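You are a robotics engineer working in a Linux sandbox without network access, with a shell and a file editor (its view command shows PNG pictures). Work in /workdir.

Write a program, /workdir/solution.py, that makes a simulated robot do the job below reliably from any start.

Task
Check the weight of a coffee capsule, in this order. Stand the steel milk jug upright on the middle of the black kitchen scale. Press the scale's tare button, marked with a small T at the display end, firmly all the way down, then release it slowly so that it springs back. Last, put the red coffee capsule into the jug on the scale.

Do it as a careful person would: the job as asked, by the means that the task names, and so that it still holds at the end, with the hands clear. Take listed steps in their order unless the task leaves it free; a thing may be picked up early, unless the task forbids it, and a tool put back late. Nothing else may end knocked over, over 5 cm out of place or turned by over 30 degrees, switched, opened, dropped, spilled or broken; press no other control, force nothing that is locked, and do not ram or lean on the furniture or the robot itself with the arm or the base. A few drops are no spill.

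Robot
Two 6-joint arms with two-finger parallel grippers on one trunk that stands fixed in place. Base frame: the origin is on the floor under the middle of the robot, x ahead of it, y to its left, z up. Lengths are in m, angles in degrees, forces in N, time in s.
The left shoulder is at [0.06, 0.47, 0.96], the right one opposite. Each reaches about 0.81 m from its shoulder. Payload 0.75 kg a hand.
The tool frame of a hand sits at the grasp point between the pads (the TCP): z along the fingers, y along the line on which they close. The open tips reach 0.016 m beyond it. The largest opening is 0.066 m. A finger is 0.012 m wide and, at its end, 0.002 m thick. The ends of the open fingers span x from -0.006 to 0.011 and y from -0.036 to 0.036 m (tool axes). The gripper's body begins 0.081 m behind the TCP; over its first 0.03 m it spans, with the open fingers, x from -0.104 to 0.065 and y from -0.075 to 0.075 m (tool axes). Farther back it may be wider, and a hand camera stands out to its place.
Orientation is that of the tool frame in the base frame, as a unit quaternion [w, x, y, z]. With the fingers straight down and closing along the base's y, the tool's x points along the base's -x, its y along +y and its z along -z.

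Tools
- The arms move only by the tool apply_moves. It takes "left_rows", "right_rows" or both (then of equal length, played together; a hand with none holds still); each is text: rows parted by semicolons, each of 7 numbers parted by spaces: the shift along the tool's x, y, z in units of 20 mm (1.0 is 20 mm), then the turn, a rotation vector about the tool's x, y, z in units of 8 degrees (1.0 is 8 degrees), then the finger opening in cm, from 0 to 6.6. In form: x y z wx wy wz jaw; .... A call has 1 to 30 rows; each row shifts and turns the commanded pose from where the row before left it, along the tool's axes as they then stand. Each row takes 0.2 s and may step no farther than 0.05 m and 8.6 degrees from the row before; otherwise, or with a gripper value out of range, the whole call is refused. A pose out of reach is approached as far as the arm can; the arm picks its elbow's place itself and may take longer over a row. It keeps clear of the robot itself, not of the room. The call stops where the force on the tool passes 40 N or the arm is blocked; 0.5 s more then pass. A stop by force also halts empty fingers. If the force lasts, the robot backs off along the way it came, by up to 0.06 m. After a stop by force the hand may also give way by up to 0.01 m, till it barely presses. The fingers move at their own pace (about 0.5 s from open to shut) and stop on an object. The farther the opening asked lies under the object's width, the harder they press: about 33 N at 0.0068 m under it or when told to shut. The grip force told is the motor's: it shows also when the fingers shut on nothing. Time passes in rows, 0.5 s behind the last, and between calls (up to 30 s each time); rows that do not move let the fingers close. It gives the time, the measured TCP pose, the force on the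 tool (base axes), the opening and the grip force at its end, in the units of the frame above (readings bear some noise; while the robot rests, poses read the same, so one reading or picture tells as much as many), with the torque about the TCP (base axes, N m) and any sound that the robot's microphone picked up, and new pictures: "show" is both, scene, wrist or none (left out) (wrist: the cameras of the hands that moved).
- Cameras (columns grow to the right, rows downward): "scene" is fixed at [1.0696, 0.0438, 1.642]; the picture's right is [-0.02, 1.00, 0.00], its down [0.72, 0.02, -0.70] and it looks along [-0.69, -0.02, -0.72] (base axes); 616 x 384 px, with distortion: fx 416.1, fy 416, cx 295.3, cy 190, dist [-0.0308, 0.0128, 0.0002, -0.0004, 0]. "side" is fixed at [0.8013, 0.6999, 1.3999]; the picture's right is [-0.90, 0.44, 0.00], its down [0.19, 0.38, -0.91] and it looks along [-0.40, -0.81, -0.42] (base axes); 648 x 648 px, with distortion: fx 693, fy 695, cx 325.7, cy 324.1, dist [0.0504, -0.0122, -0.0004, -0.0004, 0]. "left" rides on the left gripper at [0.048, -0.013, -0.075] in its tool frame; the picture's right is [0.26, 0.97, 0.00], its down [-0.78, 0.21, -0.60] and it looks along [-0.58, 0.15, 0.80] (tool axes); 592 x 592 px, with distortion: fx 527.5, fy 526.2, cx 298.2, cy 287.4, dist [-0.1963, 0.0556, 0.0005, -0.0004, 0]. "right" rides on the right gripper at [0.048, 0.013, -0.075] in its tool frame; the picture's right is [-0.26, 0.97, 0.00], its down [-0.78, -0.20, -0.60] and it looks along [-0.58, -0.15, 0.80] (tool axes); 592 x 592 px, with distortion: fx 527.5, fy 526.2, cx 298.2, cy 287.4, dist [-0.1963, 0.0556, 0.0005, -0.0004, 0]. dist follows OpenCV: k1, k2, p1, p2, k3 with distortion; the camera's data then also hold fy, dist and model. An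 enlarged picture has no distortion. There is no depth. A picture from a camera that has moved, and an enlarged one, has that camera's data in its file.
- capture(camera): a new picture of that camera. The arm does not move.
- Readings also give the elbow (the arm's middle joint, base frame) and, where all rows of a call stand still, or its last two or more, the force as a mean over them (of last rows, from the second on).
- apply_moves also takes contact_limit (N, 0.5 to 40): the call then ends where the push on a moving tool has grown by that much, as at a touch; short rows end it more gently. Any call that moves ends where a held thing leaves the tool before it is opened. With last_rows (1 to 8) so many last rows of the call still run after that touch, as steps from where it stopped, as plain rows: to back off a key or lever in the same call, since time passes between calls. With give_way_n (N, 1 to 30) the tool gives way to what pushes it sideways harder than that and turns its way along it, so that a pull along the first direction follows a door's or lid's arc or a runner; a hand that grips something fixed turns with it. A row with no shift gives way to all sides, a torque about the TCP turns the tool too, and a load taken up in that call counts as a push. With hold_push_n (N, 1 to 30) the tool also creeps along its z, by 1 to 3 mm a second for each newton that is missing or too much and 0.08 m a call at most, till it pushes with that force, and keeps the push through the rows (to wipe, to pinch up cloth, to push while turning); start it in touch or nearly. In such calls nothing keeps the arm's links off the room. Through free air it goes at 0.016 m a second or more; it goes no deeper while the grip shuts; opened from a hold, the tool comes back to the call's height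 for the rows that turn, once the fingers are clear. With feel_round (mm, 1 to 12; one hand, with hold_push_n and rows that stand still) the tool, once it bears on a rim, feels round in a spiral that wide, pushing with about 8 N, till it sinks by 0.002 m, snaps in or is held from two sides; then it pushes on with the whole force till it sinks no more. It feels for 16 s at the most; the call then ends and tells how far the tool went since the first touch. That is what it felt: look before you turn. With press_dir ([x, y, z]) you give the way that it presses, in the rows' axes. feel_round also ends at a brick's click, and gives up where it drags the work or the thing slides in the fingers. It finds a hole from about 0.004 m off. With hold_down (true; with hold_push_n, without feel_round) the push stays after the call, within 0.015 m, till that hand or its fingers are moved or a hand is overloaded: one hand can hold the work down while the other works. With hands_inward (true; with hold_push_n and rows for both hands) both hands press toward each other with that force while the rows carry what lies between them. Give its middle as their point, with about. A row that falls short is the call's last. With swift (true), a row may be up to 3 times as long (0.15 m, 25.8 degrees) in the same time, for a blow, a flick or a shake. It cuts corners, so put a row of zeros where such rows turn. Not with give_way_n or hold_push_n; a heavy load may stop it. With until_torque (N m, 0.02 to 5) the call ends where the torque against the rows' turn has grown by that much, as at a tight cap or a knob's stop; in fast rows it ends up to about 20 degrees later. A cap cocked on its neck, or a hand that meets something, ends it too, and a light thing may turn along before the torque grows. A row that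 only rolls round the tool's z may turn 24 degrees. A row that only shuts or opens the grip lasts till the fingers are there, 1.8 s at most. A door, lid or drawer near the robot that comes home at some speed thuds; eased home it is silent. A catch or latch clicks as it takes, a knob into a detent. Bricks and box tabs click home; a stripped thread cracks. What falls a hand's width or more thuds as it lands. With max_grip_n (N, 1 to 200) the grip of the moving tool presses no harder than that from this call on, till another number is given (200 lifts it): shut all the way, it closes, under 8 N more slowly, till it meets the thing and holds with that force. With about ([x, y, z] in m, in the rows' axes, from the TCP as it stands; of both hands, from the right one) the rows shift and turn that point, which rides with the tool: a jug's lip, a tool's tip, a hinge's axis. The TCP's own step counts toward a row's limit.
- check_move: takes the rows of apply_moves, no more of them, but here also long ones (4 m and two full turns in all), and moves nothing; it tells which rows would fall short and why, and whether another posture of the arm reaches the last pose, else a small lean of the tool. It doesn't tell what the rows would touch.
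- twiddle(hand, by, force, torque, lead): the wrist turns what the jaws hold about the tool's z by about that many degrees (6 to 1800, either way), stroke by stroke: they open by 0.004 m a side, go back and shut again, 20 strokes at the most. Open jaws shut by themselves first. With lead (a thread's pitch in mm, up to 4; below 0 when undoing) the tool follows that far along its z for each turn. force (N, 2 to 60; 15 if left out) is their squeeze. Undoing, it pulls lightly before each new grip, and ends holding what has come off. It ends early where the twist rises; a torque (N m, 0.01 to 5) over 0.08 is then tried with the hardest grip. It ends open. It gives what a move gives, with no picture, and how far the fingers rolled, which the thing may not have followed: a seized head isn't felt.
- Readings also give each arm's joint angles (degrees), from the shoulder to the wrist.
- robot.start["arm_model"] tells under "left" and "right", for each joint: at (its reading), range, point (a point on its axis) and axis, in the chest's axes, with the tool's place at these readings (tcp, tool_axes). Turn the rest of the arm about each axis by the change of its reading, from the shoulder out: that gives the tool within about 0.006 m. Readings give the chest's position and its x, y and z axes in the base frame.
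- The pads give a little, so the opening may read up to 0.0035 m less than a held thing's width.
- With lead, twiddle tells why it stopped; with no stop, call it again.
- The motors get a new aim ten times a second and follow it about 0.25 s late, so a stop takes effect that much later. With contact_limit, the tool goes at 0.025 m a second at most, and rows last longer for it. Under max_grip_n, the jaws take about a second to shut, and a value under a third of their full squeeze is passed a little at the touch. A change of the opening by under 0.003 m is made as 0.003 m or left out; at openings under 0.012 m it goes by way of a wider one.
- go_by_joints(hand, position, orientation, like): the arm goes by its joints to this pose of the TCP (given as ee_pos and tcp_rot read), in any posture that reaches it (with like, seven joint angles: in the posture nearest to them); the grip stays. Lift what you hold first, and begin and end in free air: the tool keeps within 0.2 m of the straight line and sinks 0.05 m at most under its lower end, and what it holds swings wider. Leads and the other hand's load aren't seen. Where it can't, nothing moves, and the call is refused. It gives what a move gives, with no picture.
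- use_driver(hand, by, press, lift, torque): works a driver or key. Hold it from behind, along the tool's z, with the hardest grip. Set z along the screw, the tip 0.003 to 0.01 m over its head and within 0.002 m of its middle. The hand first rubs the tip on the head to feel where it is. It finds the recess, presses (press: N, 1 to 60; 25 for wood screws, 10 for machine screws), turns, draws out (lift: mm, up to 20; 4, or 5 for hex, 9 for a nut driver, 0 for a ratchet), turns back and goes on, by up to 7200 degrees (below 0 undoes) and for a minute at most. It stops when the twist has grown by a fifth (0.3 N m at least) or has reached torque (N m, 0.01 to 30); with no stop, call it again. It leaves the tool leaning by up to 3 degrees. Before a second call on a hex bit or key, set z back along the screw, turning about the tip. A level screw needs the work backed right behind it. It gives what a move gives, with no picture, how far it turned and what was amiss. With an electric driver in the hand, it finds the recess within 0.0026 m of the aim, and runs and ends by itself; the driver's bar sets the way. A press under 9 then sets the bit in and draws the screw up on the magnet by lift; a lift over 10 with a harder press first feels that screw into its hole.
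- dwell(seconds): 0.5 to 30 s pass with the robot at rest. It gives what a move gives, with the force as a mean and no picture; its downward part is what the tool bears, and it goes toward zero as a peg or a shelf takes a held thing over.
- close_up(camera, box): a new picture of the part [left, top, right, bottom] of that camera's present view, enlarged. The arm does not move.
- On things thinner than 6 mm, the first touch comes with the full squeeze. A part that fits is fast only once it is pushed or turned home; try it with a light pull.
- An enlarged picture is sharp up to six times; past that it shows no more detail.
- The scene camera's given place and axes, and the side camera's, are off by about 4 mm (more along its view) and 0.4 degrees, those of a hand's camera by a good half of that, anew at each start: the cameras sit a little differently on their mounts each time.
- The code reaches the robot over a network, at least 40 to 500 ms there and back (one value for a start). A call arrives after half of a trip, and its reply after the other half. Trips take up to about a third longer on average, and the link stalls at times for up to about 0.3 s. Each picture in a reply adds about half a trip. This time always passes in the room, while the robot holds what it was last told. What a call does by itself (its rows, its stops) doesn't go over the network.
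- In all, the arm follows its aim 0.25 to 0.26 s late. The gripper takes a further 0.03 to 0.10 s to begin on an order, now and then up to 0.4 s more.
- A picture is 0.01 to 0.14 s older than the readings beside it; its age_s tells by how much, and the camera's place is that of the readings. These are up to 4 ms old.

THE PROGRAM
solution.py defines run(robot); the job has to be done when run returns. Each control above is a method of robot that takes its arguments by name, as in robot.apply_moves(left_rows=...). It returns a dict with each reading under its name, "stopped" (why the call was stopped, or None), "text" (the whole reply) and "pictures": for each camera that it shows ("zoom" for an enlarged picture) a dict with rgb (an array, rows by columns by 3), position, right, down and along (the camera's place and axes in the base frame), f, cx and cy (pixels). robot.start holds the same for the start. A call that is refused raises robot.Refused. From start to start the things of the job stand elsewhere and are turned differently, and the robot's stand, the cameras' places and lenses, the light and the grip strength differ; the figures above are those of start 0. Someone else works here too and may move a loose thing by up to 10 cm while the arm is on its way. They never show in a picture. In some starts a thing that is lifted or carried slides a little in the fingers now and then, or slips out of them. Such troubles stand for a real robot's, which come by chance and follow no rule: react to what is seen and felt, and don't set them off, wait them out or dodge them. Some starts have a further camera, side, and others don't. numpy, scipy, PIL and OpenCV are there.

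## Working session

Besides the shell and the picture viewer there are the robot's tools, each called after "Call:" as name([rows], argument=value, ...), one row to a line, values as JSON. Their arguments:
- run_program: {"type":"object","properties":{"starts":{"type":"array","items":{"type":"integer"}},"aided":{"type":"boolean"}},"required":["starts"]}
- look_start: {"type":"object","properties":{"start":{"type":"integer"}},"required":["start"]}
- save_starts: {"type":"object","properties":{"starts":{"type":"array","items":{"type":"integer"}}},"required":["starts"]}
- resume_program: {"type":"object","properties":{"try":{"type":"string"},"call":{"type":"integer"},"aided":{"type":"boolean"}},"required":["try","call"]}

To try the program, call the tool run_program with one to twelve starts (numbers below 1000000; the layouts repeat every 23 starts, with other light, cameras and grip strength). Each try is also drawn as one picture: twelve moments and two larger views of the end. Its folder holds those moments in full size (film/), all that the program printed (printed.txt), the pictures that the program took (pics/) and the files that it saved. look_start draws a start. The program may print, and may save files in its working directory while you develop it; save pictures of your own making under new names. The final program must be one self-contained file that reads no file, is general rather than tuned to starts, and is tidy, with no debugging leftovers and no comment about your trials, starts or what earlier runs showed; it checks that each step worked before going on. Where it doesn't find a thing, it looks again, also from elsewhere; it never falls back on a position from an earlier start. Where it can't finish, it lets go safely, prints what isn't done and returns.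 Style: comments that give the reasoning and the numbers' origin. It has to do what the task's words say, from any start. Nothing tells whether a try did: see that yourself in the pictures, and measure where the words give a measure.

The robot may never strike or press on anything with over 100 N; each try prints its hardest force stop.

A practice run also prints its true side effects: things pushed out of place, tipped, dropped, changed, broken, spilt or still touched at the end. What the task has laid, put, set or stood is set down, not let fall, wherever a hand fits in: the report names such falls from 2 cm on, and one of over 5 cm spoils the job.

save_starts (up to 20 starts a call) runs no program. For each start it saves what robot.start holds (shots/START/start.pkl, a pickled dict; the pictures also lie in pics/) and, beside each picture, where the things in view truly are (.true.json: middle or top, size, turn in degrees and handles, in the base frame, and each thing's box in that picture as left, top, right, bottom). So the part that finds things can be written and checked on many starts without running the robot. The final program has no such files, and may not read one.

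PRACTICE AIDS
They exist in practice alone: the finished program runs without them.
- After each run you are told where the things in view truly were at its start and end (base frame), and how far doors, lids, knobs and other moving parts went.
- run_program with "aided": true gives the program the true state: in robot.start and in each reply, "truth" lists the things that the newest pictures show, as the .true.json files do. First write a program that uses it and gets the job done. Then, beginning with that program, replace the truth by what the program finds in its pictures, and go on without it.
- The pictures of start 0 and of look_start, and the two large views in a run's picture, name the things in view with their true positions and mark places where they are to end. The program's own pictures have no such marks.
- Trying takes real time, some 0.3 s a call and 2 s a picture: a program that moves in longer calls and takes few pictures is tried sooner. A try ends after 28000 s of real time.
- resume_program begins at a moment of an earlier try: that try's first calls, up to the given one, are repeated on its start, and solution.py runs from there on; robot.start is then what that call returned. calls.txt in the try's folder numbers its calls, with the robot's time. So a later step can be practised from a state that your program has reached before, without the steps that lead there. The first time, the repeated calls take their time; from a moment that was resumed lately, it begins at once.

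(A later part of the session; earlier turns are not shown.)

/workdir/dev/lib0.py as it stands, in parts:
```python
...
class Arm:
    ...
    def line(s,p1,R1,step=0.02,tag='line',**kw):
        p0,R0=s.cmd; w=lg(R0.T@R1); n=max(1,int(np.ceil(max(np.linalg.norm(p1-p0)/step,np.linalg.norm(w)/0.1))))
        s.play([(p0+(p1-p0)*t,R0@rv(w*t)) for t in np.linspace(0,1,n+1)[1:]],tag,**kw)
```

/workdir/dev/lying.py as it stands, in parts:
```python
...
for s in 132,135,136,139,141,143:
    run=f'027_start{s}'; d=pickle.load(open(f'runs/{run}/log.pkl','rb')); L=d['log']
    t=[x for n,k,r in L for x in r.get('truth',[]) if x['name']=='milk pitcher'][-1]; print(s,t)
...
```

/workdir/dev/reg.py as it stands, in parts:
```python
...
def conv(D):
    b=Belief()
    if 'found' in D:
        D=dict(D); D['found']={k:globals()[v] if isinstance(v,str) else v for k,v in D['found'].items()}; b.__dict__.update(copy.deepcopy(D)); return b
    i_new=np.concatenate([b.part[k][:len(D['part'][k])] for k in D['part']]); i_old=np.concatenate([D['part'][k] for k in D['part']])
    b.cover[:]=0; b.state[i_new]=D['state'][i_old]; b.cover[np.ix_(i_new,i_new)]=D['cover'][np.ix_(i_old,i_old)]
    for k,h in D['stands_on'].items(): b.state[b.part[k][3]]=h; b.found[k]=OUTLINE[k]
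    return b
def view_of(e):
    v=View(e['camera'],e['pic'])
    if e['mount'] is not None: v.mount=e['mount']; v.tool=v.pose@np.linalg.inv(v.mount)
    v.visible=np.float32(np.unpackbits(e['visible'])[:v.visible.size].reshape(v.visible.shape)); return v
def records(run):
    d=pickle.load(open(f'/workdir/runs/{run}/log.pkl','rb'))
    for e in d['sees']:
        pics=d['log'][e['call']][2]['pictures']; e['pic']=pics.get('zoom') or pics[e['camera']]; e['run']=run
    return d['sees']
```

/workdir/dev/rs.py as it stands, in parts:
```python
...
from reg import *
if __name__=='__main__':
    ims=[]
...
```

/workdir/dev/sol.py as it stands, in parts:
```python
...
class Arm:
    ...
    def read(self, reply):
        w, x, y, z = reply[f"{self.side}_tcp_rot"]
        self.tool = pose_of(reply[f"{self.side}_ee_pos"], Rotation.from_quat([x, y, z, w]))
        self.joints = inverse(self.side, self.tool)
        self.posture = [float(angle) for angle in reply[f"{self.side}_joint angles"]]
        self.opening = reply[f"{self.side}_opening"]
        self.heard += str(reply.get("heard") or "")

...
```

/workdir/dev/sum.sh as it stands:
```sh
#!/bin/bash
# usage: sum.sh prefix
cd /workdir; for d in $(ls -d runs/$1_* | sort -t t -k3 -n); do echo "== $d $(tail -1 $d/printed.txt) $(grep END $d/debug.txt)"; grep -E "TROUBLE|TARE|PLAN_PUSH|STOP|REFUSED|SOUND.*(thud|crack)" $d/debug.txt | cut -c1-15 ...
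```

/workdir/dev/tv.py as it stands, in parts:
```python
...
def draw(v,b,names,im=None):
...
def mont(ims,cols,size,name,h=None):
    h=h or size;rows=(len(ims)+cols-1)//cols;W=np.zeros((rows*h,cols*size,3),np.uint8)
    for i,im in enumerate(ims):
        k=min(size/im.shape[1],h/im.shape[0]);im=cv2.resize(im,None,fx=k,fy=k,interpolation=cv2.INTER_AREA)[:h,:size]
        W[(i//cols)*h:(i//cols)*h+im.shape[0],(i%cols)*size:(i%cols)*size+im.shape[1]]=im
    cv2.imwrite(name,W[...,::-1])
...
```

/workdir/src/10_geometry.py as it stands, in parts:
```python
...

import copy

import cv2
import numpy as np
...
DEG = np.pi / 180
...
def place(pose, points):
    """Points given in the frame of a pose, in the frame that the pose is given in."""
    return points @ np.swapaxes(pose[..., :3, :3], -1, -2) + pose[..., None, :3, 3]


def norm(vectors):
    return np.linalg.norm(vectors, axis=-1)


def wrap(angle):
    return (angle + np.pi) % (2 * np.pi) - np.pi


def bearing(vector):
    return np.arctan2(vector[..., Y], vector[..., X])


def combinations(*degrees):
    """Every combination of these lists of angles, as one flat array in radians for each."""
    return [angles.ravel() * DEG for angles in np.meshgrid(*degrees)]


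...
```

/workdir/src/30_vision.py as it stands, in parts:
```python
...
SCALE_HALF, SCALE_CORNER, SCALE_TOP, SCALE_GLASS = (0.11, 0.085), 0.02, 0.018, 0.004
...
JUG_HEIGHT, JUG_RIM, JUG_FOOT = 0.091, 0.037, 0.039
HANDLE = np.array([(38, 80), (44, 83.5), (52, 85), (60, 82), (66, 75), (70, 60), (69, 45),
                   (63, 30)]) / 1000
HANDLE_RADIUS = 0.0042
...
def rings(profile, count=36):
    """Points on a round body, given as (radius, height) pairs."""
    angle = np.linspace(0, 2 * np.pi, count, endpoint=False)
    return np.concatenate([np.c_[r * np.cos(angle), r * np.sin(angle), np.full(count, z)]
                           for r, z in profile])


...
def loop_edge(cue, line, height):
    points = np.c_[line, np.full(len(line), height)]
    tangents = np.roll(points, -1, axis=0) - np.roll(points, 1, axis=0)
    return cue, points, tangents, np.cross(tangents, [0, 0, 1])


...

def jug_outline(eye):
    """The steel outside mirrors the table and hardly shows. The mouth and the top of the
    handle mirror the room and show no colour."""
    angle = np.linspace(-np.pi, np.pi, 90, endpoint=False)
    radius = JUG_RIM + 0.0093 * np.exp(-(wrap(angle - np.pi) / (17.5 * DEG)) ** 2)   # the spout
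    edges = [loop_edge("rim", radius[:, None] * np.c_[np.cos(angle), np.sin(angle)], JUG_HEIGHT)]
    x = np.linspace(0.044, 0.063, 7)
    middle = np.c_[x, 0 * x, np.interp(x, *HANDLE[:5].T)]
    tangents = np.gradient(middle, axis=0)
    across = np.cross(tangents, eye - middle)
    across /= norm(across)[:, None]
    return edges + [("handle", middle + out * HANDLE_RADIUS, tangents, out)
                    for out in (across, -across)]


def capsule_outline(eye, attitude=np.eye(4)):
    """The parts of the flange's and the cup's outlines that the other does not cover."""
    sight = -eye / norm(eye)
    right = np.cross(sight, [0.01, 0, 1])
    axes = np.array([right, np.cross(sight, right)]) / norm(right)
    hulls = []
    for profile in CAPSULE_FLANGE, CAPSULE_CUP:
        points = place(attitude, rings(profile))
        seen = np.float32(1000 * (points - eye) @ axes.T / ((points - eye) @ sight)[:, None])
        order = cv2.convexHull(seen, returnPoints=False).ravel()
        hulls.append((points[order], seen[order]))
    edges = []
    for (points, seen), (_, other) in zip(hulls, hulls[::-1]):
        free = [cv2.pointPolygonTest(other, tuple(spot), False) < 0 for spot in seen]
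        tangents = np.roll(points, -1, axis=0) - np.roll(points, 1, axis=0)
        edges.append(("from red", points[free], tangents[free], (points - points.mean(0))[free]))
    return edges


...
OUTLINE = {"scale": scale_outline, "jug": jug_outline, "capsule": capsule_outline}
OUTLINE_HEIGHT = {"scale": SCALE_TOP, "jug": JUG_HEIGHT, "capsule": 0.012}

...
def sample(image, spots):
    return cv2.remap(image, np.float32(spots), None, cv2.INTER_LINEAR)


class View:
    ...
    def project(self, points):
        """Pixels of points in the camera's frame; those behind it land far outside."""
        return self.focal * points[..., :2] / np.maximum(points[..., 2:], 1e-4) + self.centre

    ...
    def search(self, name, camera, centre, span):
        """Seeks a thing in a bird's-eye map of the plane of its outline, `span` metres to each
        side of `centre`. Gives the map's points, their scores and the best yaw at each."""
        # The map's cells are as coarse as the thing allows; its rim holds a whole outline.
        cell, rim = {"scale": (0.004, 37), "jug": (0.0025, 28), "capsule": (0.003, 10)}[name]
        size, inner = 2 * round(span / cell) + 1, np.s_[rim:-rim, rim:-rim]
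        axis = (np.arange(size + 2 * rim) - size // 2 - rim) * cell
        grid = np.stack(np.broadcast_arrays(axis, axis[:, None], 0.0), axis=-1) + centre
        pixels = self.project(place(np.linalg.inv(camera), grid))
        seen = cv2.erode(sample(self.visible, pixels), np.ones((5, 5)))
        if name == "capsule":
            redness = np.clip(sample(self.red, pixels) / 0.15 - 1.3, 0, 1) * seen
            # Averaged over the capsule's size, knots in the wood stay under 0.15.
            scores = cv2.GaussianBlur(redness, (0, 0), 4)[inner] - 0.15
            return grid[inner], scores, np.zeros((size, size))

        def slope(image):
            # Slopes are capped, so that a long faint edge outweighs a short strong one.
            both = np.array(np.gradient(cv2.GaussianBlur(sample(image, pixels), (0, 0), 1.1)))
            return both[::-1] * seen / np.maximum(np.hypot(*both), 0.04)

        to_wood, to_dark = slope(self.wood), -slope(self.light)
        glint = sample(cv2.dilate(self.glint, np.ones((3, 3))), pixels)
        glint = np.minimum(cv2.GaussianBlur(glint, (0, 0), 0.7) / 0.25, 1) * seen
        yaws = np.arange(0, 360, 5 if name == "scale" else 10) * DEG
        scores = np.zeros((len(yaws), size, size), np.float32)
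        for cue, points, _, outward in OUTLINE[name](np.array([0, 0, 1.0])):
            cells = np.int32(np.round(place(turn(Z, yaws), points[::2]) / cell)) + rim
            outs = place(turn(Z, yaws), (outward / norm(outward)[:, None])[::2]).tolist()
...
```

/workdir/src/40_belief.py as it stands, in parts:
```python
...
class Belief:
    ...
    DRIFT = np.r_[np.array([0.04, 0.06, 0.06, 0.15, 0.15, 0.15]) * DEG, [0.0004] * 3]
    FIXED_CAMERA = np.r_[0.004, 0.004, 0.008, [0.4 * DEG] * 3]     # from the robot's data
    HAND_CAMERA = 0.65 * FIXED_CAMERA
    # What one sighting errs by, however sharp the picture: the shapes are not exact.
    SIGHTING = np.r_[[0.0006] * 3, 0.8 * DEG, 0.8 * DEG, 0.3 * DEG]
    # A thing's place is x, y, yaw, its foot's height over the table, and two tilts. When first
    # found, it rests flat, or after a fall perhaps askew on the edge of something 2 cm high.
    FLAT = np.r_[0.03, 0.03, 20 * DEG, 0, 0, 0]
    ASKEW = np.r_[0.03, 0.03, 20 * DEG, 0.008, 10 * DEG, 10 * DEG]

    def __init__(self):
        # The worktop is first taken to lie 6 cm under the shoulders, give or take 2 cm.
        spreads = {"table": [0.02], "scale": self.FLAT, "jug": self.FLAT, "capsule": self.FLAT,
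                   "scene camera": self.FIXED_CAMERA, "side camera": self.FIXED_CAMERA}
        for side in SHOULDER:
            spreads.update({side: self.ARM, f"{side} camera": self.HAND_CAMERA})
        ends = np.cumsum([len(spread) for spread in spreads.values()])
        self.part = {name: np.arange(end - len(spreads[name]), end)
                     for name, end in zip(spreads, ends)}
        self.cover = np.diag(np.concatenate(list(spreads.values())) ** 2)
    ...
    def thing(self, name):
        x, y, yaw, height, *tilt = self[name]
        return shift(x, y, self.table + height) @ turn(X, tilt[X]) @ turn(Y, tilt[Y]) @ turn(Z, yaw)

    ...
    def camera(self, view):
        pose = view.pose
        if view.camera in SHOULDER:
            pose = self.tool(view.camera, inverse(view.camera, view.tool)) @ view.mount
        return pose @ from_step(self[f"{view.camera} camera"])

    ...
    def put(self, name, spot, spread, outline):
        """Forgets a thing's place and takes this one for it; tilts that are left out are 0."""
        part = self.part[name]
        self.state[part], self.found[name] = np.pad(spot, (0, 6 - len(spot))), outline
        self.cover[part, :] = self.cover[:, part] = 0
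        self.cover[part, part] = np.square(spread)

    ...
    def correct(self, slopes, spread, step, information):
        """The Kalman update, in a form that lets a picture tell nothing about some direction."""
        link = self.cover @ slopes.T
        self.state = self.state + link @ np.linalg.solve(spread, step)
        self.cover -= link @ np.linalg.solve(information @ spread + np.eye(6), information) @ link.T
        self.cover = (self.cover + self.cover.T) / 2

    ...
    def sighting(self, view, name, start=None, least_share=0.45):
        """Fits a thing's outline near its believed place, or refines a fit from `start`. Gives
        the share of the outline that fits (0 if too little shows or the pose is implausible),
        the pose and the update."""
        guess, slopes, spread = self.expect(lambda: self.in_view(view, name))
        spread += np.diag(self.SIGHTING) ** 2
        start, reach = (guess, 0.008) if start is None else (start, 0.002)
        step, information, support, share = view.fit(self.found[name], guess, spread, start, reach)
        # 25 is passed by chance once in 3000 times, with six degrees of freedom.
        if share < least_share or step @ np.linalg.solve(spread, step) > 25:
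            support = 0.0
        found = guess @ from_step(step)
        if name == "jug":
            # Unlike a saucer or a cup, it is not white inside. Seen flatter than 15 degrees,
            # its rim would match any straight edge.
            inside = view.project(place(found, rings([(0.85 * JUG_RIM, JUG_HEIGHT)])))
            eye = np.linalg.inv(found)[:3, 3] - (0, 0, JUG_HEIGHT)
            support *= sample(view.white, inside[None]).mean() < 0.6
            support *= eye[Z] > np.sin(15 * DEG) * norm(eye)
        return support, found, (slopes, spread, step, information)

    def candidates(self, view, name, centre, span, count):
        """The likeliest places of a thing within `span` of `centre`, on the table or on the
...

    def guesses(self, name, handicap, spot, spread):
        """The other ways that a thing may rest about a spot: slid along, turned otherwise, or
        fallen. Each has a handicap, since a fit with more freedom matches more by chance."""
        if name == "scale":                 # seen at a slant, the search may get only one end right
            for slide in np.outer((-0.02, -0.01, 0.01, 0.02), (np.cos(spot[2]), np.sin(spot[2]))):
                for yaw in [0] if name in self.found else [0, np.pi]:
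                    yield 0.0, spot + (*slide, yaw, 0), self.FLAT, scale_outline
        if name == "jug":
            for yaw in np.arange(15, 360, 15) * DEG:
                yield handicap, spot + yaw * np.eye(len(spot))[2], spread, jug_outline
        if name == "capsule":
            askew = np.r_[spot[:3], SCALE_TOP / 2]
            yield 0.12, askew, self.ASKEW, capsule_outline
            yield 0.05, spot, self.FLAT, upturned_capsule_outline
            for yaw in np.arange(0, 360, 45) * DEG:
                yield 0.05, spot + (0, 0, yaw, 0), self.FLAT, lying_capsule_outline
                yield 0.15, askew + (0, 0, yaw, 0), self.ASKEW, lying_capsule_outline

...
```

Call:
run_program(starts=[132,140,142,144,145,146,147,148,149,150,151,152], aided=true)

```text
start 132: the program ran to its end; ended at 197 s after 105 calls; force stops 0; side effects: none; picture: runs/028_start132/film.png
truly, at the start (base frame, m): milk pitcher middle [0.363, -0.203, 0.945], turned -118.0 degrees; kitchen scale pan top [0.564, 0.13, 0.918], turned -90.0 degrees; kitchen scale tare button middle [0.46, 0.075, 0.919], slid to -0.0 (shut 0.0, open 0.002); coffee capsule middle [0.387, -0.017, 0.913], turned -46.0 degrees; saucer middle [0.556, -0.17, 0.91], turned -90.0 degrees
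truly, at the end (base frame, m): milk pitcher middle [0.572, 0.106, 0.963], turned -83.0 degrees; kitchen scale pan top [0.564, 0.13, 0.918], turned -90.0 degrees; kitchen scale tare button middle [0.46, 0.075, 0.919], slid to -0.0 (shut 0.0, open 0.002); coffee capsule middle [0.557, 0.132, 0.935], turned 147.0 degrees
truly, parts that move: kitchen scale tare button slides from 0 (shut) to 2 (open) mm: -0 at the start, -0 to 2 on the way, -0 at the end
Trouble: the right arm stopped in row 8 (right hand): the held thing left the tool; the commanded pose is now the measured one.
Trouble: the jug has been moved.
Done.

start 140: the program ran to its end; ended at 226 s after 126 calls; force stops 0; side effects: none; picture: runs/028_start140/film.png
truly, at the start (base frame, m): milk pitcher middle [0.452, -0.164, 0.945], turned -52.0 degrees; kitchen scale pan top [0.616, 0.03, 0.918], turned -90.0 degrees; kitchen scale tare button middle [0.512, -0.025, 0.919], slid to -0.0 (shut 0.0, open 0.002); coffee capsule middle [0.666, -0.11, 0.913], turned -135.0 degrees
truly, at the end (base frame, m): milk pitcher middle [0.631, 0.016, 0.963], turned -37.0 degrees; kitchen scale pan top [0.616, 0.03, 0.918], turned -90.0 degrees; kitchen scale tare button middle [0.512, -0.025, 0.919], slid to -0.0 (shut 0.0, open 0.002); coffee capsule middle [0.61, 0.031, 0.936], turned -146.0 degrees
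truly, parts that move: kitchen scale tare button slides from 0 (shut) to 2 (open) mm: -0 at the start, -0 to 2 on the way, -0 at the end
Trouble: the jug has been moved.
Done.

start 142: the program ran to its end; ended at 116 s after 76 calls; force stops 0; side effects: none; picture: runs/028_start142/film.png
truly, at the start (base frame, m): milk pitcher middle [0.398, 0.062, 0.945], turned 137.0 degrees; kitchen scale pan top [0.594, 0.23, 0.918], turned -90.0 degrees; kitchen scale tare button middle [0.49, 0.175, 0.919], slid to -0.0 (shut 0.0, open 0.002); coffee capsule middle [0.503, 0.085, 0.913], turned -62.0 degrees; kitchen scale middle [0.576, 0.23, 0.909], turned -90.0 degrees
truly, at the end (base frame, m): milk pitcher middle [0.584, 0.242, 0.963], turned 135.0 degrees; kitchen scale pan top [0.594, 0.23, 0.918], turned -90.0 degrees; kitchen scale tare button middle [0.49, 0.175, 0.919], slid to -0.0 (shut 0.0, open 0.002); coffee capsule middle [0.597, 0.231, 0.935], turned -92.0 degrees; kitchen scale middle [0.576, 0.23, 0.909], turned -90.0 degrees
truly, parts that move: kitchen scale tare button slides from 0 (shut) to 2 (open) mm: -0 at the start, -0 to 2 on the way, -0 at the end
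Done.

start 144: the program ran to its end; ended at 141 s after 87 calls; force stops 0; side effects: none; picture: runs/028_start144/film.png
truly, at the start (base frame, m): milk pitcher middle [0.355, 0.006, 0.945], turned -36.0 degrees; kitchen scale pan top [0.537, 0.28, 0.918], turned -90.0 degrees; kitchen scale tare button middle [0.433, 0.225, 0.919], slid to -0.0 (shut 0.0, open 0.002); coffee capsule middle [0.531, 0.138, 0.913], turned -20.0 degrees; kitchen scale middle [0.519, 0.28, 0.909], turned -90.0 degrees; saucer middle [0.529, -0.02, 0.91], turned -90.0 degrees
truly, at the end (base frame, m): milk pitcher middle [0.558, 0.272, 0.963], turned -22.0 degrees; kitchen scale pan top [0.537, 0.28, 0.918], turned -90.0 degrees; kitchen scale tare button middle [0.433, 0.225, 0.919], slid to -0.0 (shut 0.0, open 0.002); coffee capsule middle [0.541, 0.272, 0.935], turned -47.0 degrees; kitchen scale middle [0.519, 0.28, 0.909], turned -90.0 degrees
truly, parts that move: kitchen scale tare button slides from 0 (shut) to 2 (open) mm: -0 at the start, -0 to 2 on the way, -0 at the end
Trouble: the jug has been moved.
Done.

start 145: the program ran to its end; ended at 140 s after 77 calls; force stops 0; side effects: none; picture: runs/028_start145/film.png
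truly, at the start (base frame, m): milk pitcher middle [0.362, -0.122, 0.945], turned 136.0 degrees; kitchen scale pan top [0.628, 0.117, 0.918], turned -90.0 degrees; kitchen scale tare button middle [0.524, 0.062, 0.919], slid to -0.0 (shut 0.0, open 0.002); coffee capsule middle [0.45, 0.063, 0.913], turned 159.0 degrees; kitchen scale middle [0.61, 0.117, 0.909], turned -90.0 degrees
truly, at the end (base frame, m): milk pitcher middle [0.616, 0.125, 0.963], turned 152.0 degrees; kitchen scale pan top [0.628, 0.117, 0.918], turned -90.0 degrees; kitchen scale tare button middle [0.524, 0.062, 0.919], slid to -0.0 (shut 0.0, open 0.002); coffee capsule middle [0.643, 0.113, 0.936], turned -164.0 degrees; teaspoon middle [0.62, -0.38, 0.907], turned -6.0 degrees
truly, parts that move: kitchen scale tare button slides from 0 (shut) to 2 (open) mm: -0 at the start, -0 to 2 on the way, -0 at the end
Done.

start 146: the program ran to its end; ended at 253 s after 115 calls; force stops 0; side effects: none; picture: runs/028_start146/film.png
truly, at the start (base frame, m): milk pitcher middle [0.427, -0.088, 0.945], turned 69.0 degrees; kitchen scale pan top [0.685, 0.18, 0.918], turned -90.0 degrees; kitchen scale tare button middle [0.581, 0.125, 0.919], slid to -0.0 (shut 0.0, open 0.002); coffee capsule middle [0.656, 0.035, 0.913], turned -68.0 degrees
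truly, at the end (base frame, m): milk pitcher middle [0.683, 0.189, 0.963], turned 114.0 degrees; kitchen scale pan top [0.685, 0.18, 0.918], turned -90.0 degrees; kitchen scale tare button middle [0.581, 0.125, 0.919], slid to -0.0 (shut 0.0, open 0.002); coffee capsule middle [0.681, 0.17, 0.935], turned -63.0 degrees
truly, parts that move: kitchen scale tare button slides from 0 (shut) to 2 (open) mm: -0 at the start, -0 to 2 on the way, -0 at the end
Trouble: the jug has been moved.
Trouble: the capsule has been moved.
Done.

start 147: the program ran to its end; ended at 126 s after 74 calls; force stops 0; side effects: none; picture: runs/028_start147/film.png
truly, at the start (base frame, m): milk pitcher middle [0.311, -0.12, 0.945], turned 6.0 degrees; kitchen scale pan top [0.487, 0.08, 0.918], turned -90.0 degrees; kitchen scale tare button middle [0.383, 0.025, 0.919], slid to -0.0 (shut 0.0, open 0.002); coffee capsule middle [0.312, -0.021, 0.913], turned 47.0 degrees; saucer middle [0.479, -0.22, 0.91], turned -90.0 degrees; kitchen scale middle [0.469, 0.08, 0.909], turned -90.0 degrees
truly, at the end (base frame, m): milk pitcher middle [0.506, 0.079, 0.963], turned 4.0 degrees; kitchen scale pan top [0.487, 0.08, 0.918], turned -90.0 degrees; kitchen scale tare button middle [0.383, 0.025, 0.919], slid to -0.0 (shut 0.0, open 0.002); coffee capsule middle [0.497, 0.069, 0.944], turned 26.0 degrees; saucer middle [0.479, -0.22, 0.91], turned -90.0 degrees; teaspoon middle [0.62, -0.38, 0.907], turned -6.0 degrees
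truly, parts that move: kitchen scale tare button slides from 0 (shut) to 2 (open) mm: -0 at the start, -0 to 2 on the way, -0 at the end
Done.

start 148: the program ran to its end; ended at 147 s after 79 calls; force stops 0; side effects: none; picture: runs/028_start148/film.png
truly, at the start (base frame, m): milk pitcher middle [0.361, 0.011, 0.945], turned 167.0 degrees; kitchen scale pan top [0.562, 0.18, 0.918], turned -90.0 degrees; kitchen scale tare button middle [0.458, 0.125, 0.919], slid to -0.0 (shut 0.0, open 0.002); coffee capsule middle [0.58, 0.056, 0.913], turned -58.0 degrees; kitchen scale middle [0.544, 0.18, 0.909], turned -90.0 degrees
truly, at the end (base frame, m): milk pitcher middle [0.551, 0.19, 0.963], turned 136.0 degrees; kitchen scale pan top [0.562, 0.18, 0.918], turned -90.0 degrees; kitchen scale tare button middle [0.458, 0.125, 0.919], slid to -0.0 (shut 0.0, open 0.002); coffee capsule middle [0.571, 0.176, 0.935], turned -99.0 degrees
truly, parts that move: kitchen scale tare button slides from 0 (shut) to 2 (open) mm: -0 at the start, -0 to 2 on the way, -0 at the end
Done.

start 149: the program ran to its end; ended at 245 s after 128 calls; force stops 0; side effects: none; picture: runs/028_start149/film.png
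truly, at the start (base frame, m): milk pitcher middle [0.299, -0.134, 0.945], turned 124.0 degrees; kitchen scale pan top [0.523, 0.08, 0.918], turned -90.0 degrees; kitchen scale tare button middle [0.419, 0.025, 0.919], slid to -0.0 (shut 0.0, open 0.002); coffee capsule middle [0.519, -0.098, 0.913], turned 15.0 degrees; saucer middle [0.515, -0.22, 0.91], turned -90.0 degrees; kitchen scale middle [0.505, 0.08, 0.909], turned -90.0 degrees
truly, at the end (base frame, m): milk pitcher middle [0.518, 0.089, 0.963], turned 117.0 degrees; kitchen scale pan top [0.523, 0.08, 0.918], turned -90.0 degrees; kitchen scale tare button middle [0.419, 0.025, 0.919], slid to -0.0 (shut 0.0, open 0.002); coffee capsule middle [0.534, 0.082, 0.936], turned -178.0 degrees; saucer middle [0.515, -0.22, 0.91], turned -90.0 degrees
truly, parts that move: kitchen scale tare button slides from 0 (shut) to 2 (open) mm: -0 at the start, -0 to 2 on the way, -0 at the end
Trouble: the jug has been moved.
Done.

start 150: the program ran to its end; ended at 171 s after 95 calls; force stops 0; side effects: none; picture: runs/028_start150/film.png
truly, at the start (base frame, m): milk pitcher middle [0.459, -0.115, 0.945], turned 146.0 degrees; kitchen scale pan top [0.692, 0.18, 0.918], turned -90.0 degrees; kitchen scale tare button middle [0.588, 0.125, 0.919], slid to -0.0 (shut 0.0, open 0.002); coffee capsule middle [0.506, 0.001, 0.913], turned 61.0 degrees
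truly, at the end (base frame, m): milk pitcher middle [0.686, 0.197, 0.963], turned 108.0 degrees; kitchen scale pan top [0.692, 0.18, 0.918], turned -90.0 degrees; kitchen scale tare button middle [0.588, 0.125, 0.919], slid to -0.0 (shut 0.0, open 0.002); coffee capsule middle [0.682, 0.193, 0.935], turned 94.0 degrees
truly, parts that move: kitchen scale tare button slides from 0 (shut) to 2 (open) mm: -0 at the start, -0 to 2 on the way, -0 at the end
Done.

start 151: the program ran to its end; ended at 126 s after 75 calls; force stops 0; side effects: none; picture: runs/028_start151/film.png
truly, at the start (base frame, m): milk pitcher middle [0.363, 0.065, 0.945], turned 26.0 degrees; kitchen scale pan top [0.628, 0.245, 0.918], turned -90.0 degrees; kitchen scale tare button middle [0.524, 0.19, 0.919], slid to -0.0 (shut 0.0, open 0.002); coffee capsule middle [0.508, 0.034, 0.913], turned 56.0 degrees; kitchen scale middle [0.61, 0.245, 0.909], turned -90.0 degrees
truly, at the end (base frame, m): milk pitcher middle [0.647, 0.254, 0.963], turned 30.0 degrees; kitchen scale pan top [0.628, 0.245, 0.918], turned -90.0 degrees; kitchen scale tare button middle [0.524, 0.19, 0.919], slid to -0.0 (shut 0.0, open 0.002); coffee capsule middle [0.637, 0.254, 0.936], turned 60.0 degrees
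truly, parts that move: kitchen scale tare button slides from 0 (shut) to 2 (open) mm: -0 at the start, -0 to 2 on the way, -0 at the end
Done.

start 152: the program ran to its end; ended at 199 s after 112 calls; force stops 0; side effects: none; picture: runs/028_start152/film.png
truly, at the start (base frame, m): milk pitcher middle [0.428, -0.113, 0.945], turned -17.0 degrees; kitchen scale pan top [0.628, 0.084, 0.918], turned -90.0 degrees; kitchen scale tare button middle [0.524, 0.029, 0.919], slid to -0.0 (shut 0.0, open 0.002); coffee capsule middle [0.627, -0.051, 0.913], turned -116.0 degrees; saucer middle [0.62, -0.216, 0.91], turned -90.0 degrees
truly, at the end (base frame, m): milk pitcher middle [0.65, 0.081, 0.963], turned -13.0 degrees; kitchen scale pan top [0.628, 0.084, 0.918], turned -90.0 degrees; kitchen scale tare button middle [0.524, 0.029, 0.919], slid to -0.0 (shut 0.0, open 0.002); coffee capsule middle [0.631, 0.088, 0.936], turned -116.0 degrees; teaspoon middle [0.62, -0.48, 0.907], turned -6.0 degrees
truly, parts that move: kitchen scale tare button slides from 0 (shut) to 2 (open) mm: -0 at the start, -0 to 2 on the way, -0 at the end
Trouble: the jug has been moved.
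Done.
```

```bash
cd /workdir && dev/sum.sh 028 | grep -v "^TROUBLE"; grep -E "PLAN|TROUBLE|TARE|GRASP|READ|None|moved" runs/028_start149/debug.txt | cut -c1-175; tail -4 runs/028_start147/debug.txt | cut -c1-170
```

```text
== runs/028_start132 Done. END clock 196.6 calls 106
  STOP 20 stopped in row 8 (right hand): the held thing left the tool; the commanded pose is now the measured one
TARE off [ 6.  -7.7] true [ 5.9 -6.6]
== runs/028_start140 Done. END clock 225.9 calls 127
TARE off [ 1.2 -1.9] true [ 1.  -3.5]
== runs/028_start142 Done. END clock 115.6 calls 77
TARE off [ 2.  -0.1] true [ 2.4 -0.4]
== runs/028_start144 Done. END clock 140.8 calls 88
TARE off [ 5.4 -0.9] true [ 4.8 -1.4]
== runs/028_start145 Done. END clock 139.1 calls 78
TARE off [2.1 0.3] true [ 3.5 -0.2]
== runs/028_start146 Done. END clock 251.7 calls 116
TARE off [ 3.4 -5.8] true [ 5.1 -7. ]
== runs/028_start147 Done. END clock 125.6 calls 75
TARE off [ 1.8 -2.4] true [ 1.5 -2.2]
== runs/028_start148 Done. END clock 146.3 calls 80
TARE off [ 1.6 -2.4] true [ 1.6 -2.2]
== runs/028_start149 Done. END clock 244.3 calls 129
TARE off [ 2.2 -3.8] true [ 2.9 -6.6]
== runs/028_start150 Done. END clock 170.0 calls 96
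TARE off [-2.8  0.8] true [-0.3  0.5]
== runs/028_start151 Done. END clock 124.9 calls 76
TARE off [ 2.7 -0.4] true [3.8 0.3]
== runs/028_start152 Done. END clock 198.2 calls 113
TARE off [3.9 0.7] true [4.9 0.9]
 #4 SEE scene scale moved 0.99/1.0 0.47/1.0 0.34/1.0 ..4 max 0.99/1.0 scale z0 tilt0 chg [502.7  75.9   0.2] err [-2.3 -4.1  0.2]  table 891.7
 #6 SEE scene jug moved 0.83/1.0 0.12/1.0 0.08/1.0 ..27 max 0.83/1.0 jug_o z0 tilt0 chg [ 307.4 -153.3  124.8] err [-1.3 -4.8  0.8] (0.945, 0) table 891.7
 #8 SEE scene capsule moved 1.00/1.0 capsu z0 tilt0 chg [ 518.4 -101.5    0.4] err [-0.6 -3.5  0.4] (0.913, 0) table 892.2
PLAN #10 jug c1.7 left lean35 bend33 roll-15 gap 49 -> [521.4  77.4 910.2] yaw 120
PLAN #14 jug c1.1 left lean35 bend36 roll-16 gap 49 -> [524.1  82.3 912.2] yaw 120
 #16 SEE left jug None 0.00/0.0 0.15/0.8 0.11/1.0 ..102 max 0.72/0.4  chg [0. 0. 0.] err [-33.2  51.7   2.8] (0.945, 0) table 894.2
 #17 SEE scene jug moved 0.00/0.0 0.94/1.0 0.23/1.0 ..6 max 0.94/1.0 jug_o z0 tilt0 chg [ 40.1 -59.5  -1.6] err [0.9 0.3 1.3] (0.945, 0) table 894.2
TROUBLE the jug has been moved
PLAN #21 jug c2.8 right lean0 bend93 roll99 gap 46 -> [350.  -65.  894.2] yaw 120
PLAN #23 jug c2.4 right lean0 bend93 roll-79 gap 46 -> [350.  -65.  895.6] yaw 120
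GRASP #29 jug opening 3.0
PLAN #39 jug c0.7 left lean25 bend42 roll-8 gap 48 -> [525.4  81.2 914. ] yaw 120
PLAN #43 jug c0.3 left lean25 bend44 roll-11 gap 48 -> [524.8  80.6 913.4] yaw 120
GRASP #49 jug opening 3.8
TARE off [ 2.2 -3.8] true [ 2.9 -6.6]
PLAN_PRESS #62 lean15 bend50 roll-19
 #64 SEE left scale None 0.97/0.2 0.53/0.2 0.61/0.2 ..5 max 0.97/0.3  chg [0. 0. 0.] err [ 1.6  1.2 -0. ]  table 896.0
READ_DISPLAY #75 zero
PLAN #79 capsule c3.4 right lean20 bend43 roll-50 gap 19 -> [515.  -65.  896.2] yaw -30
PLAN #82 capsule c3.0 right lean20 bend43 roll-49 gap 21 -> [500.  -80.  896.4] yaw -45
GRASP #89 capsule opening 27.7
PLAN #99 capsule c1.8 left lean45 bend41 roll-15 gap 11 -> jug
PLAN #103 capsule c1.3 left lean40 bend33 roll-14 gap 17 -> jug
GRASP #110 capsule opening 26.7
PLAN_DROP #111 lean30 bend47 roll-2
READ_DISPLAY #123 weight
 #125 SEE left capsule None   chg [0. 0. 0.] err [ -36.4 -159.8  -44.3] (0.936, 107) table 896.4
 #71 SEE left jug there 0.86/1.0  chg [ 0. -0.  0.] err [-4.3 -1.1 -0.6] (0.963, 0) table 901.0
 #71 SEE left capsule None   chg [0. 0. 0.] err [-189.5  -90.7   -2.8] (0.944, 46) table 901.0
  #72 t126 left to [ 307.  469. 1148.] miss [-1.4 -4.   3.4] bend 78 open 65.7 F [11.1, -0.5, 9.2]
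END clock 125.6 calls 75
```

```bash
cd /workdir && cp -r src dev/src_028 && python3 - <<'E'
def sub(path, old, new):
    s = open(path).read()
    assert s.count(old) == 1, (path, old, s.count(old))
    open(path, 'w').write(s.replace(old, new))
sub('src/10_geometry.py', 'import copy\n', 'import copy\nfrom functools import partial\n')
v='src/30_vision.py'
s=open(v).read()
i=s.index('def jug_outline'); j=s.index('def capsule_outline')
s=s[:i]+'''def jug_rim():
    angle = np.linspace(-np.pi, np.pi, 90, endpoint=False)
    radius = JUG_RIM + 0.0093 * np.exp(-(wrap(angle - np.pi) / (17.5 * DEG)) ** 2)   # the spout
    return loop_edge("rim", radius[:, None] * np.c_[np.cos(angle), np.sin(angle)], JUG_HEIGHT)


def handle_edges(eye, x, z):
    """Both sides of the handle's tube, along these points of its middle line."""
    middle = np.c_[x, 0 * x, z]
    tangents = np.gradient(middle, axis=0)
    across = np.cross(tangents, eye - middle)
    across /= norm(across)[:, None]
    return [("handle", middle + out * HANDLE_RADIUS, tangents, out) for out in (across, -across)]


def jug_outline(eye):
    """The steel outside mirrors the table and hardly shows. The mouth and the top of the
    handle mirror the room and show no colour."""
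    x = np.linspace(0.044, 0.063, 7)
    return [jug_rim(), *handle_edges(eye, x, np.interp(x, *HANDLE[:5].T))]


def lying_jug_outline(roll, eye):
    """On its side, turned by `roll` about its axis, the jug's ends show as far round as its
    wall mirrors the room; the rim shows whole if the mouth faces the eye."""
    up, edges = np.array([np.sin(roll), np.cos(roll), 0]), []
    foot = loop_edge("to wood", rings([(JUG_FOOT, 0)], 90)[:, :2], 0.0)
    for (cue, points, tangents, normals), end in (jug_rim(), 1), (foot, -1):
        if end > 0 and eye[Z] > JUG_HEIGHT + 0.2 * norm(eye):
            edges.append((cue, points, tangents, normals))
            continue
        normals = normals / norm(normals)[:, None]
        facing = ((eye - points) * normals).sum(axis=1, keepdims=True)
        shows = (facing[:, 0] > 0) & ((points - eye + 2 * facing * normals) @ up > 0)
        edges.append(("handle", points[shows], tangents[shows], 0 * points[shows] + (0, 0, end)))
    # The handle shows where the sight line passes by the body.
    x, z = (np.interp(np.linspace(1, 7, 19), range(8), line) for line in HANDLE.T)
    for cue, points, *directions in handle_edges(eye, x, z):
        sight = (eye - points)[:, :2] / norm((eye - points)[:, :2])[:, None]
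        nearest = points[:, :2] - sight * np.minimum((points[:, :2] * sight).sum(axis=1), 0)[:, None]
        shows = norm(nearest) > JUG_FOOT + 0.003
        edges.append((cue, points[shows], *(d[shows] for d in directions)))
    return edges


'''+s[j:]
open(v,'w').write(s)
sub(v, '''OUTLINE_HEIGHT = {"scale": SCALE_TOP, "jug": JUG_HEIGHT, "capsule": 0.012}''',
 '''OUTLINE_HEIGHT = {"scale": SCALE_TOP, "jug": JUG_HEIGHT, "capsule": 0.012, "lying jug": 0.062}''')
sub(v, '''        cell, rim = {"scale": (0.004, 37), "jug": (0.0025, 28), "capsule": (0.003, 10)}[name]
''', '''        cell, rim = {"scale": (0.004, 37), "jug": (0.0025, 28), "capsule": (0.003, 10),
                     "lying jug": (0.004, 20)}[name]
''')
sub(v, '''            return grid[inner], scores, np.zeros((size, size))

''', '''            return grid[inner], scores, np.zeros((size, size))
        if name == "lying jug":             # a grey patch some 6 cm across, with wood round it
            grey = (sample(self.wood, pixels) < 0.25) * seen
            scores = cv2.GaussianBlur(grey, (0, 0), 5) - 1.3 * cv2.GaussianBlur(grey, (0, 0), 10)
            return grid[inner], scores[inner], np.zeros((size, size))

''')
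b='src/40_belief.py'
sub(b, '''    ASKEW = np.r_[0.03, 0.03, 20 * DEG, 0.008, 10 * DEG, 10 * DEG]
''', '''    ASKEW = np.r_[0.03, 0.03, 20 * DEG, 0.008, 10 * DEG, 10 * DEG]
    # On its side, the first tilt is a right angle, the second is its heading and the yaw its roll.
    LYING = np.r_[0.03, 0.03, 3 * DEG, 0.001, 0, 20 * DEG]
''')
sub(b, '''        if name == "jug":
            # Unlike a saucer''', '''        if self.found[name] is jug_outline:
            # Unlike a saucer''')
sub(b, '''    def guesses(self, name, handicap''', '''    def lying_jugs(self, spot):
        """The places and outlines of a jug that lies on its side with its middle about a spot.
        It rolls till its handle touches the table, 29 degrees under the level of its axis."""
        for heading, roll in zip(*combinations(np.arange(0, 360, 15), (-29, 209))):
            for back in JUG_HEIGHT / 2 + np.array([0, 0.012]):
                foot = spot[:2] - back * np.array([np.cos(heading), np.sin(heading)])
                yield (np.r_[foot, roll, JUG_FOOT, np.pi / 2, heading + np.pi / 2], self.LYING,
                       partial(lying_jug_outline, roll))

    def guesses(self, name, handicap''')
E
dev/build.sh dev/dbg.py; cat > dev/r_lying.py <<'E'
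from reg import *
def true_lying(t):
    c=np.array(t['centre'][:2]); y=t['yaw']*DEG; x=np.array([np.cos(y),np.sin(y)]); p=np.array([-x[1],x[0]])
    p*=np.sign((np.array(t['handles'][0][:2])-c)@p); return c-x*.0153,bearing(p)
if __name__=='__main__':
  ims=[]
  for s in sys.argv[2:]:
    run=f'027_start{s}'; L=pickle.load(open(f'runs/{run}/log.pkl','rb'))['log']
    mid,head=true_lying([x for n,k,r in L for x in r.get('truth',[]) if x['name']=='milk pitcher'][-1])
    first=min(i for i,(n,k,r) in enumerate(L) if any(x['name']=='milk pitcher' and x['tilt']>80 for x in r.get('truth',[]))); got=[]
    for e in records(run):
        if e['call']<first or e['name']!='jug' or got.count(e['camera'])>=(2 if e['camera'] in('left','right') else 1) or len(got)>=6: continue
        v,b=view_of(e),conv(e['pre']); pts=np.array([np.r_[mid+k*np.array([np.cos(head),np.sin(head)]),.94] for k in(-.05,.05)])
        if sample(v.visible,v.project(place(np.linalg.inv(b.camera(v)),pts))[None]).min()<.5: continue
        got.append(e['camera']); t0=time.time(); out=[]
        for spot in b.candidates(v,'lying jug',np.r_[mid+.04,0],.2,3):
            res=[]
            for g in b.lying_jugs(spot):
                tr=copy.deepcopy(b); tr.put('jug',*g); sup,f,u=tr.sighting(v,'jug'); res.append((sup,tr,u))
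            res.sort(key=lambda r:-r[0]); sup,tr,u=res[0]; tr.correct(*u); T=tr.thing('jug'); m=place(T,np.array([[0,0,.0455]]))[0]
            flip=max([r[0] for r in res if abs(wrap(r[1]['jug'][5]-tr['jug'][5]))>1.5],default=0)
            out.append((sup,tr,f"cand {norm(spot[:2]-mid)*1000:.0f} sup {sup:.2f} flip {flip:.2f} err {norm(m[:2]-mid)*1000:.0f} {wrap(bearing(T[:3,2])-head)/DEG:.0f}"))
        print(s,e['call'],e['camera'],'%.0fs'%(time.time()-t0),' | '.join(o[2] for o in out),flush=True)
        if out:
            tr=max(out,key=lambda o:o[0])[1]; im=draw(v,tr,['jug']); q=place(np.linalg.inv(b.camera(v)),np.r_[mid,.94][None])[0]; rad=int(v.focal*.11/norm(q))
            im=cv2.resize(cv2.getRectSubPix(im,(2*rad,2*rad),tuple(map(float,v.project(q)))),(260,260)); cv2.putText(im,f"{s} {e['call']}",(5,18),0,.55,(0,255,255),1); ims.append(im)
  mont(ims,6,260,sys.argv[1])
E
export PYTHONPATH=$PYTHONPATH:dev OMP_NUM_THREADS=1; (timeout 560 python3 -u dev/r_lying.py dev/m0.png 132 135 136 > /tmp/a.txt 2>&1 &  timeout 560 python3 -u dev/r_lying.py dev/m1.png 139 141 143 > /tmp/b.txt 2>&1; wait); cat /tmp/a.txt /tmp/b.txt
```

```text
132 45 scene 9s cand 12 sup 0.96 flip 0.27 err 1 -2 | cand 133 sup 0.09 flip 0.00 err 116 -108 | cand 20 sup 0.48 flip 0.36 err 28 80
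132 51 side 9s cand 43 sup 0.55 flip 0.20 err 48 -75 | cand 117 sup 0.41 flip 0.40 err 113 33 | cand 16 sup 0.75 flip 0.50 err 3 -0
132 58 left 13s cand 209 sup 0.43 flip 0.19 err 199 -135 | cand 16 sup 0.79 flip 0.74 err 6 -2 | cand 131 sup 0.29 flip 0.15 err 132 131
132 60 left 13s cand 178 sup 0.24 flip 0.11 err 178 123 | cand 137 sup 0.40 flip 0.14 err 153 38 | cand 16 sup 0.77 flip 0.28 err 8 -180
132 72 right 14s cand 112 sup 0.35 flip 0.19 err 107 119 | cand 46 sup 0.36 flip 0.33 err 52 93 | cand 14 sup 0.78 flip 0.67 err 5 -2
132 74 right 13s cand 145 sup 0.42 flip 0.35 err 148 114 | cand 144 sup 0.32 flip 0.23 err 134 43 | cand 131 sup 0.48 flip 0.45 err 134 -132
135 27 scene 8s cand 129 sup 0.18 flip 0.13 err 122 -57 | cand 16 sup 0.40 flip 0.37 err 20 -76 | cand 111 sup 0.20 flip 0.13 err 111 -48
135 34 side 7s cand 65 sup 0.48 flip 0.19 err 53 172 | cand 109 sup 0.79 flip 0.28 err 123 172 | cand 167 sup 0.24 flip 0.15 err 159 -177
135 40 left 13s cand 9 sup 0.82 flip 0.80 err 5 -3 | cand 224 sup 1.00 flip 0.34 err 245 59 | cand 127 sup 0.68 flip 0.16 err 148 59
135 44 left 13s cand 4 sup 0.81 flip 0.67 err 1 -179 | cand 116 sup 0.12 flip 0.00 err 119 -112 | cand 123 sup 0.78 flip 0.14 err 144 58
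136 27 scene 9s cand 128 sup 0.50 flip 0.40 err 143 -89 | cand 6 sup 0.78 flip 0.31 err 7 178 | cand 28 sup 0.25 flip 0.18 err 29 -110
136 33 side 8s cand 252 sup 0.45 flip 0.21 err 246 -73 | cand 279 sup 0.22 flip 0.18 err 288 21 | cand 254 sup 0.21 flip 0.18 err 270 -29
136 40 left 13s cand 213 sup 0.27 flip 0.22 err 208 105 | cand 141 sup 0.20 flip 0.15 err 131 158 | cand 9 sup 1.00 flip 0.28 err 5 -1
136 42 left 12s cand 236 sup 0.29 flip 0.16 err 237 117 | cand 137 sup 0.24 flip 0.20 err 151 -39 | cand 9 sup 1.00 flip 0.28 err 5 -2
136 53 right 12s cand 24 sup 0.83 flip 0.67 err 16 -1 | cand 34 sup 0.33 flip 0.27 err 19 -168 | cand 43 sup 0.17 flip 0.11 err 48 104
136 55 right 14s cand 105 sup 0.64 flip 0.36 err 106 174 | cand 89 sup 0.67 flip 0.50 err 99 180 | cand 36 sup 0.81 flip 0.42 err 11 3
139 27 scene 9s cand 9 sup 0.82 flip 0.31 err 2 -1 | cand 23 sup 0.48 flip 0.31 err 30 -76 | cand 166 sup 0.14 flip 0.14 err 183 97
139 33 side 9s cand 11 sup 0.65 flip 0.62 err 16 177 | cand 94 sup 0.23 flip 0.16 err 92 94 | cand 32 sup 0.71 flip 0.25 err 5 -2
139 40 left 12s cand 242 sup 0.20 flip 0.12 err 226 123 | cand 9 sup 1.00 flip 0.33 err 3 -1 | cand 31 sup 0.32 flip 0.22 err 27 77
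139 42 left 12s cand 9 sup 1.00 flip 0.39 err 4 -1 | cand 171 sup 0.21 flip 0.12 err 175 112 | cand 26 sup 0.32 flip 0.25 err 19 82
139 53 right 13s cand 17 sup 0.65 flip 0.35 err 20 -2 | cand 40 sup 0.56 flip 0.30 err 24 176 | cand 37 sup 0.30 flip 0.29 err 35 -101
139 55 right 13s cand 143 sup 0.68 flip 0.18 err 149 157 | cand 25 sup 0.36 flip 0.26 err 35 87 | cand 45 sup 0.44 flip 0.33 err 28 -175
141 37 scene 8s cand 134 sup 1.00 flip 1.00 err 143 167 | cand 167 sup 1.00 flip 0.00 err 170 -13 | cand 120 sup 0.82 flip 0.27 err 119 -135
141 43 side 7s cand 245 sup 0.30 flip 0.00 err 250 -28 | cand 225 sup 0.33 flip 0.21 err 226 -43 | cand 247 sup 0.29 flip 0.00 err 240 20
141 50 left 13s cand 18 sup 0.62 flip 0.47 err 33 85 | cand 98 sup 0.31 flip 0.21 err 72 58 | cand 176 sup 0.67 flip 0.35 err 187 -4
141 52 left 14s cand 245 sup 0.43 flip 0.15 err 234 168 | cand 22 sup 0.44 flip 0.33 err 1 180 | cand 147 sup 0.39 flip 0.22 err 151 77
141 63 right 14s cand 48 sup 0.31 flip 0.17 err 44 70 | cand 61 sup 0.35 flip 0.18 err 57 43 | cand 36 sup 0.29 flip 0.14 err 43 92
141 65 right 14s cand 79 sup 0.41 flip 0.38 err 71 28 | cand 81 sup 0.62 flip 0.61 err 87 -20 | cand 22 sup 0.93 flip 0.86 err 19 4
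143 27 scene 7s cand 129 sup 0.82 flip 0.31 err 147 -7 | cand 6 sup 0.96 flip 0.88 err 5 1 | cand 142 sup 0.40 flip 0.35 err 151 -75
143 33 side 7s cand 187 sup 0.45 flip 0.00 err 209 -156 | cand 186 sup 0.45 flip 0.00 err 194 -115 | cand 92 sup 0.68 flip 0.59 err 93 -34
143 42 left 13s cand 132 sup 0.20 flip 0.17 err 130 71 | cand 14 sup 0.51 flip 0.44 err 3 0 | cand 16 sup 0.53 flip 0.29 err 3 0
143 44 left 13s cand 151 sup 0.90 flip 0.19 err 165 -0 | cand 154 sup 0.33 flip 0.31 err 154 84 | cand 148 sup 0.86 flip 0.26 err 172 0
143 53 right 14s cand 68 sup 0.48 flip 0.40 err 87 110 | cand 29 sup 0.86 flip 0.63 err 31 5 | cand 72 sup 0.62 flip 0.19 err 92 126
143 55 right 15s cand 39 sup 0.56 flip 0.49 err 35 179 | cand 144 sup 0.40 flip 0.11 err 130 58 | cand 107 sup 0.38 flip 0.32 err 103 79
```

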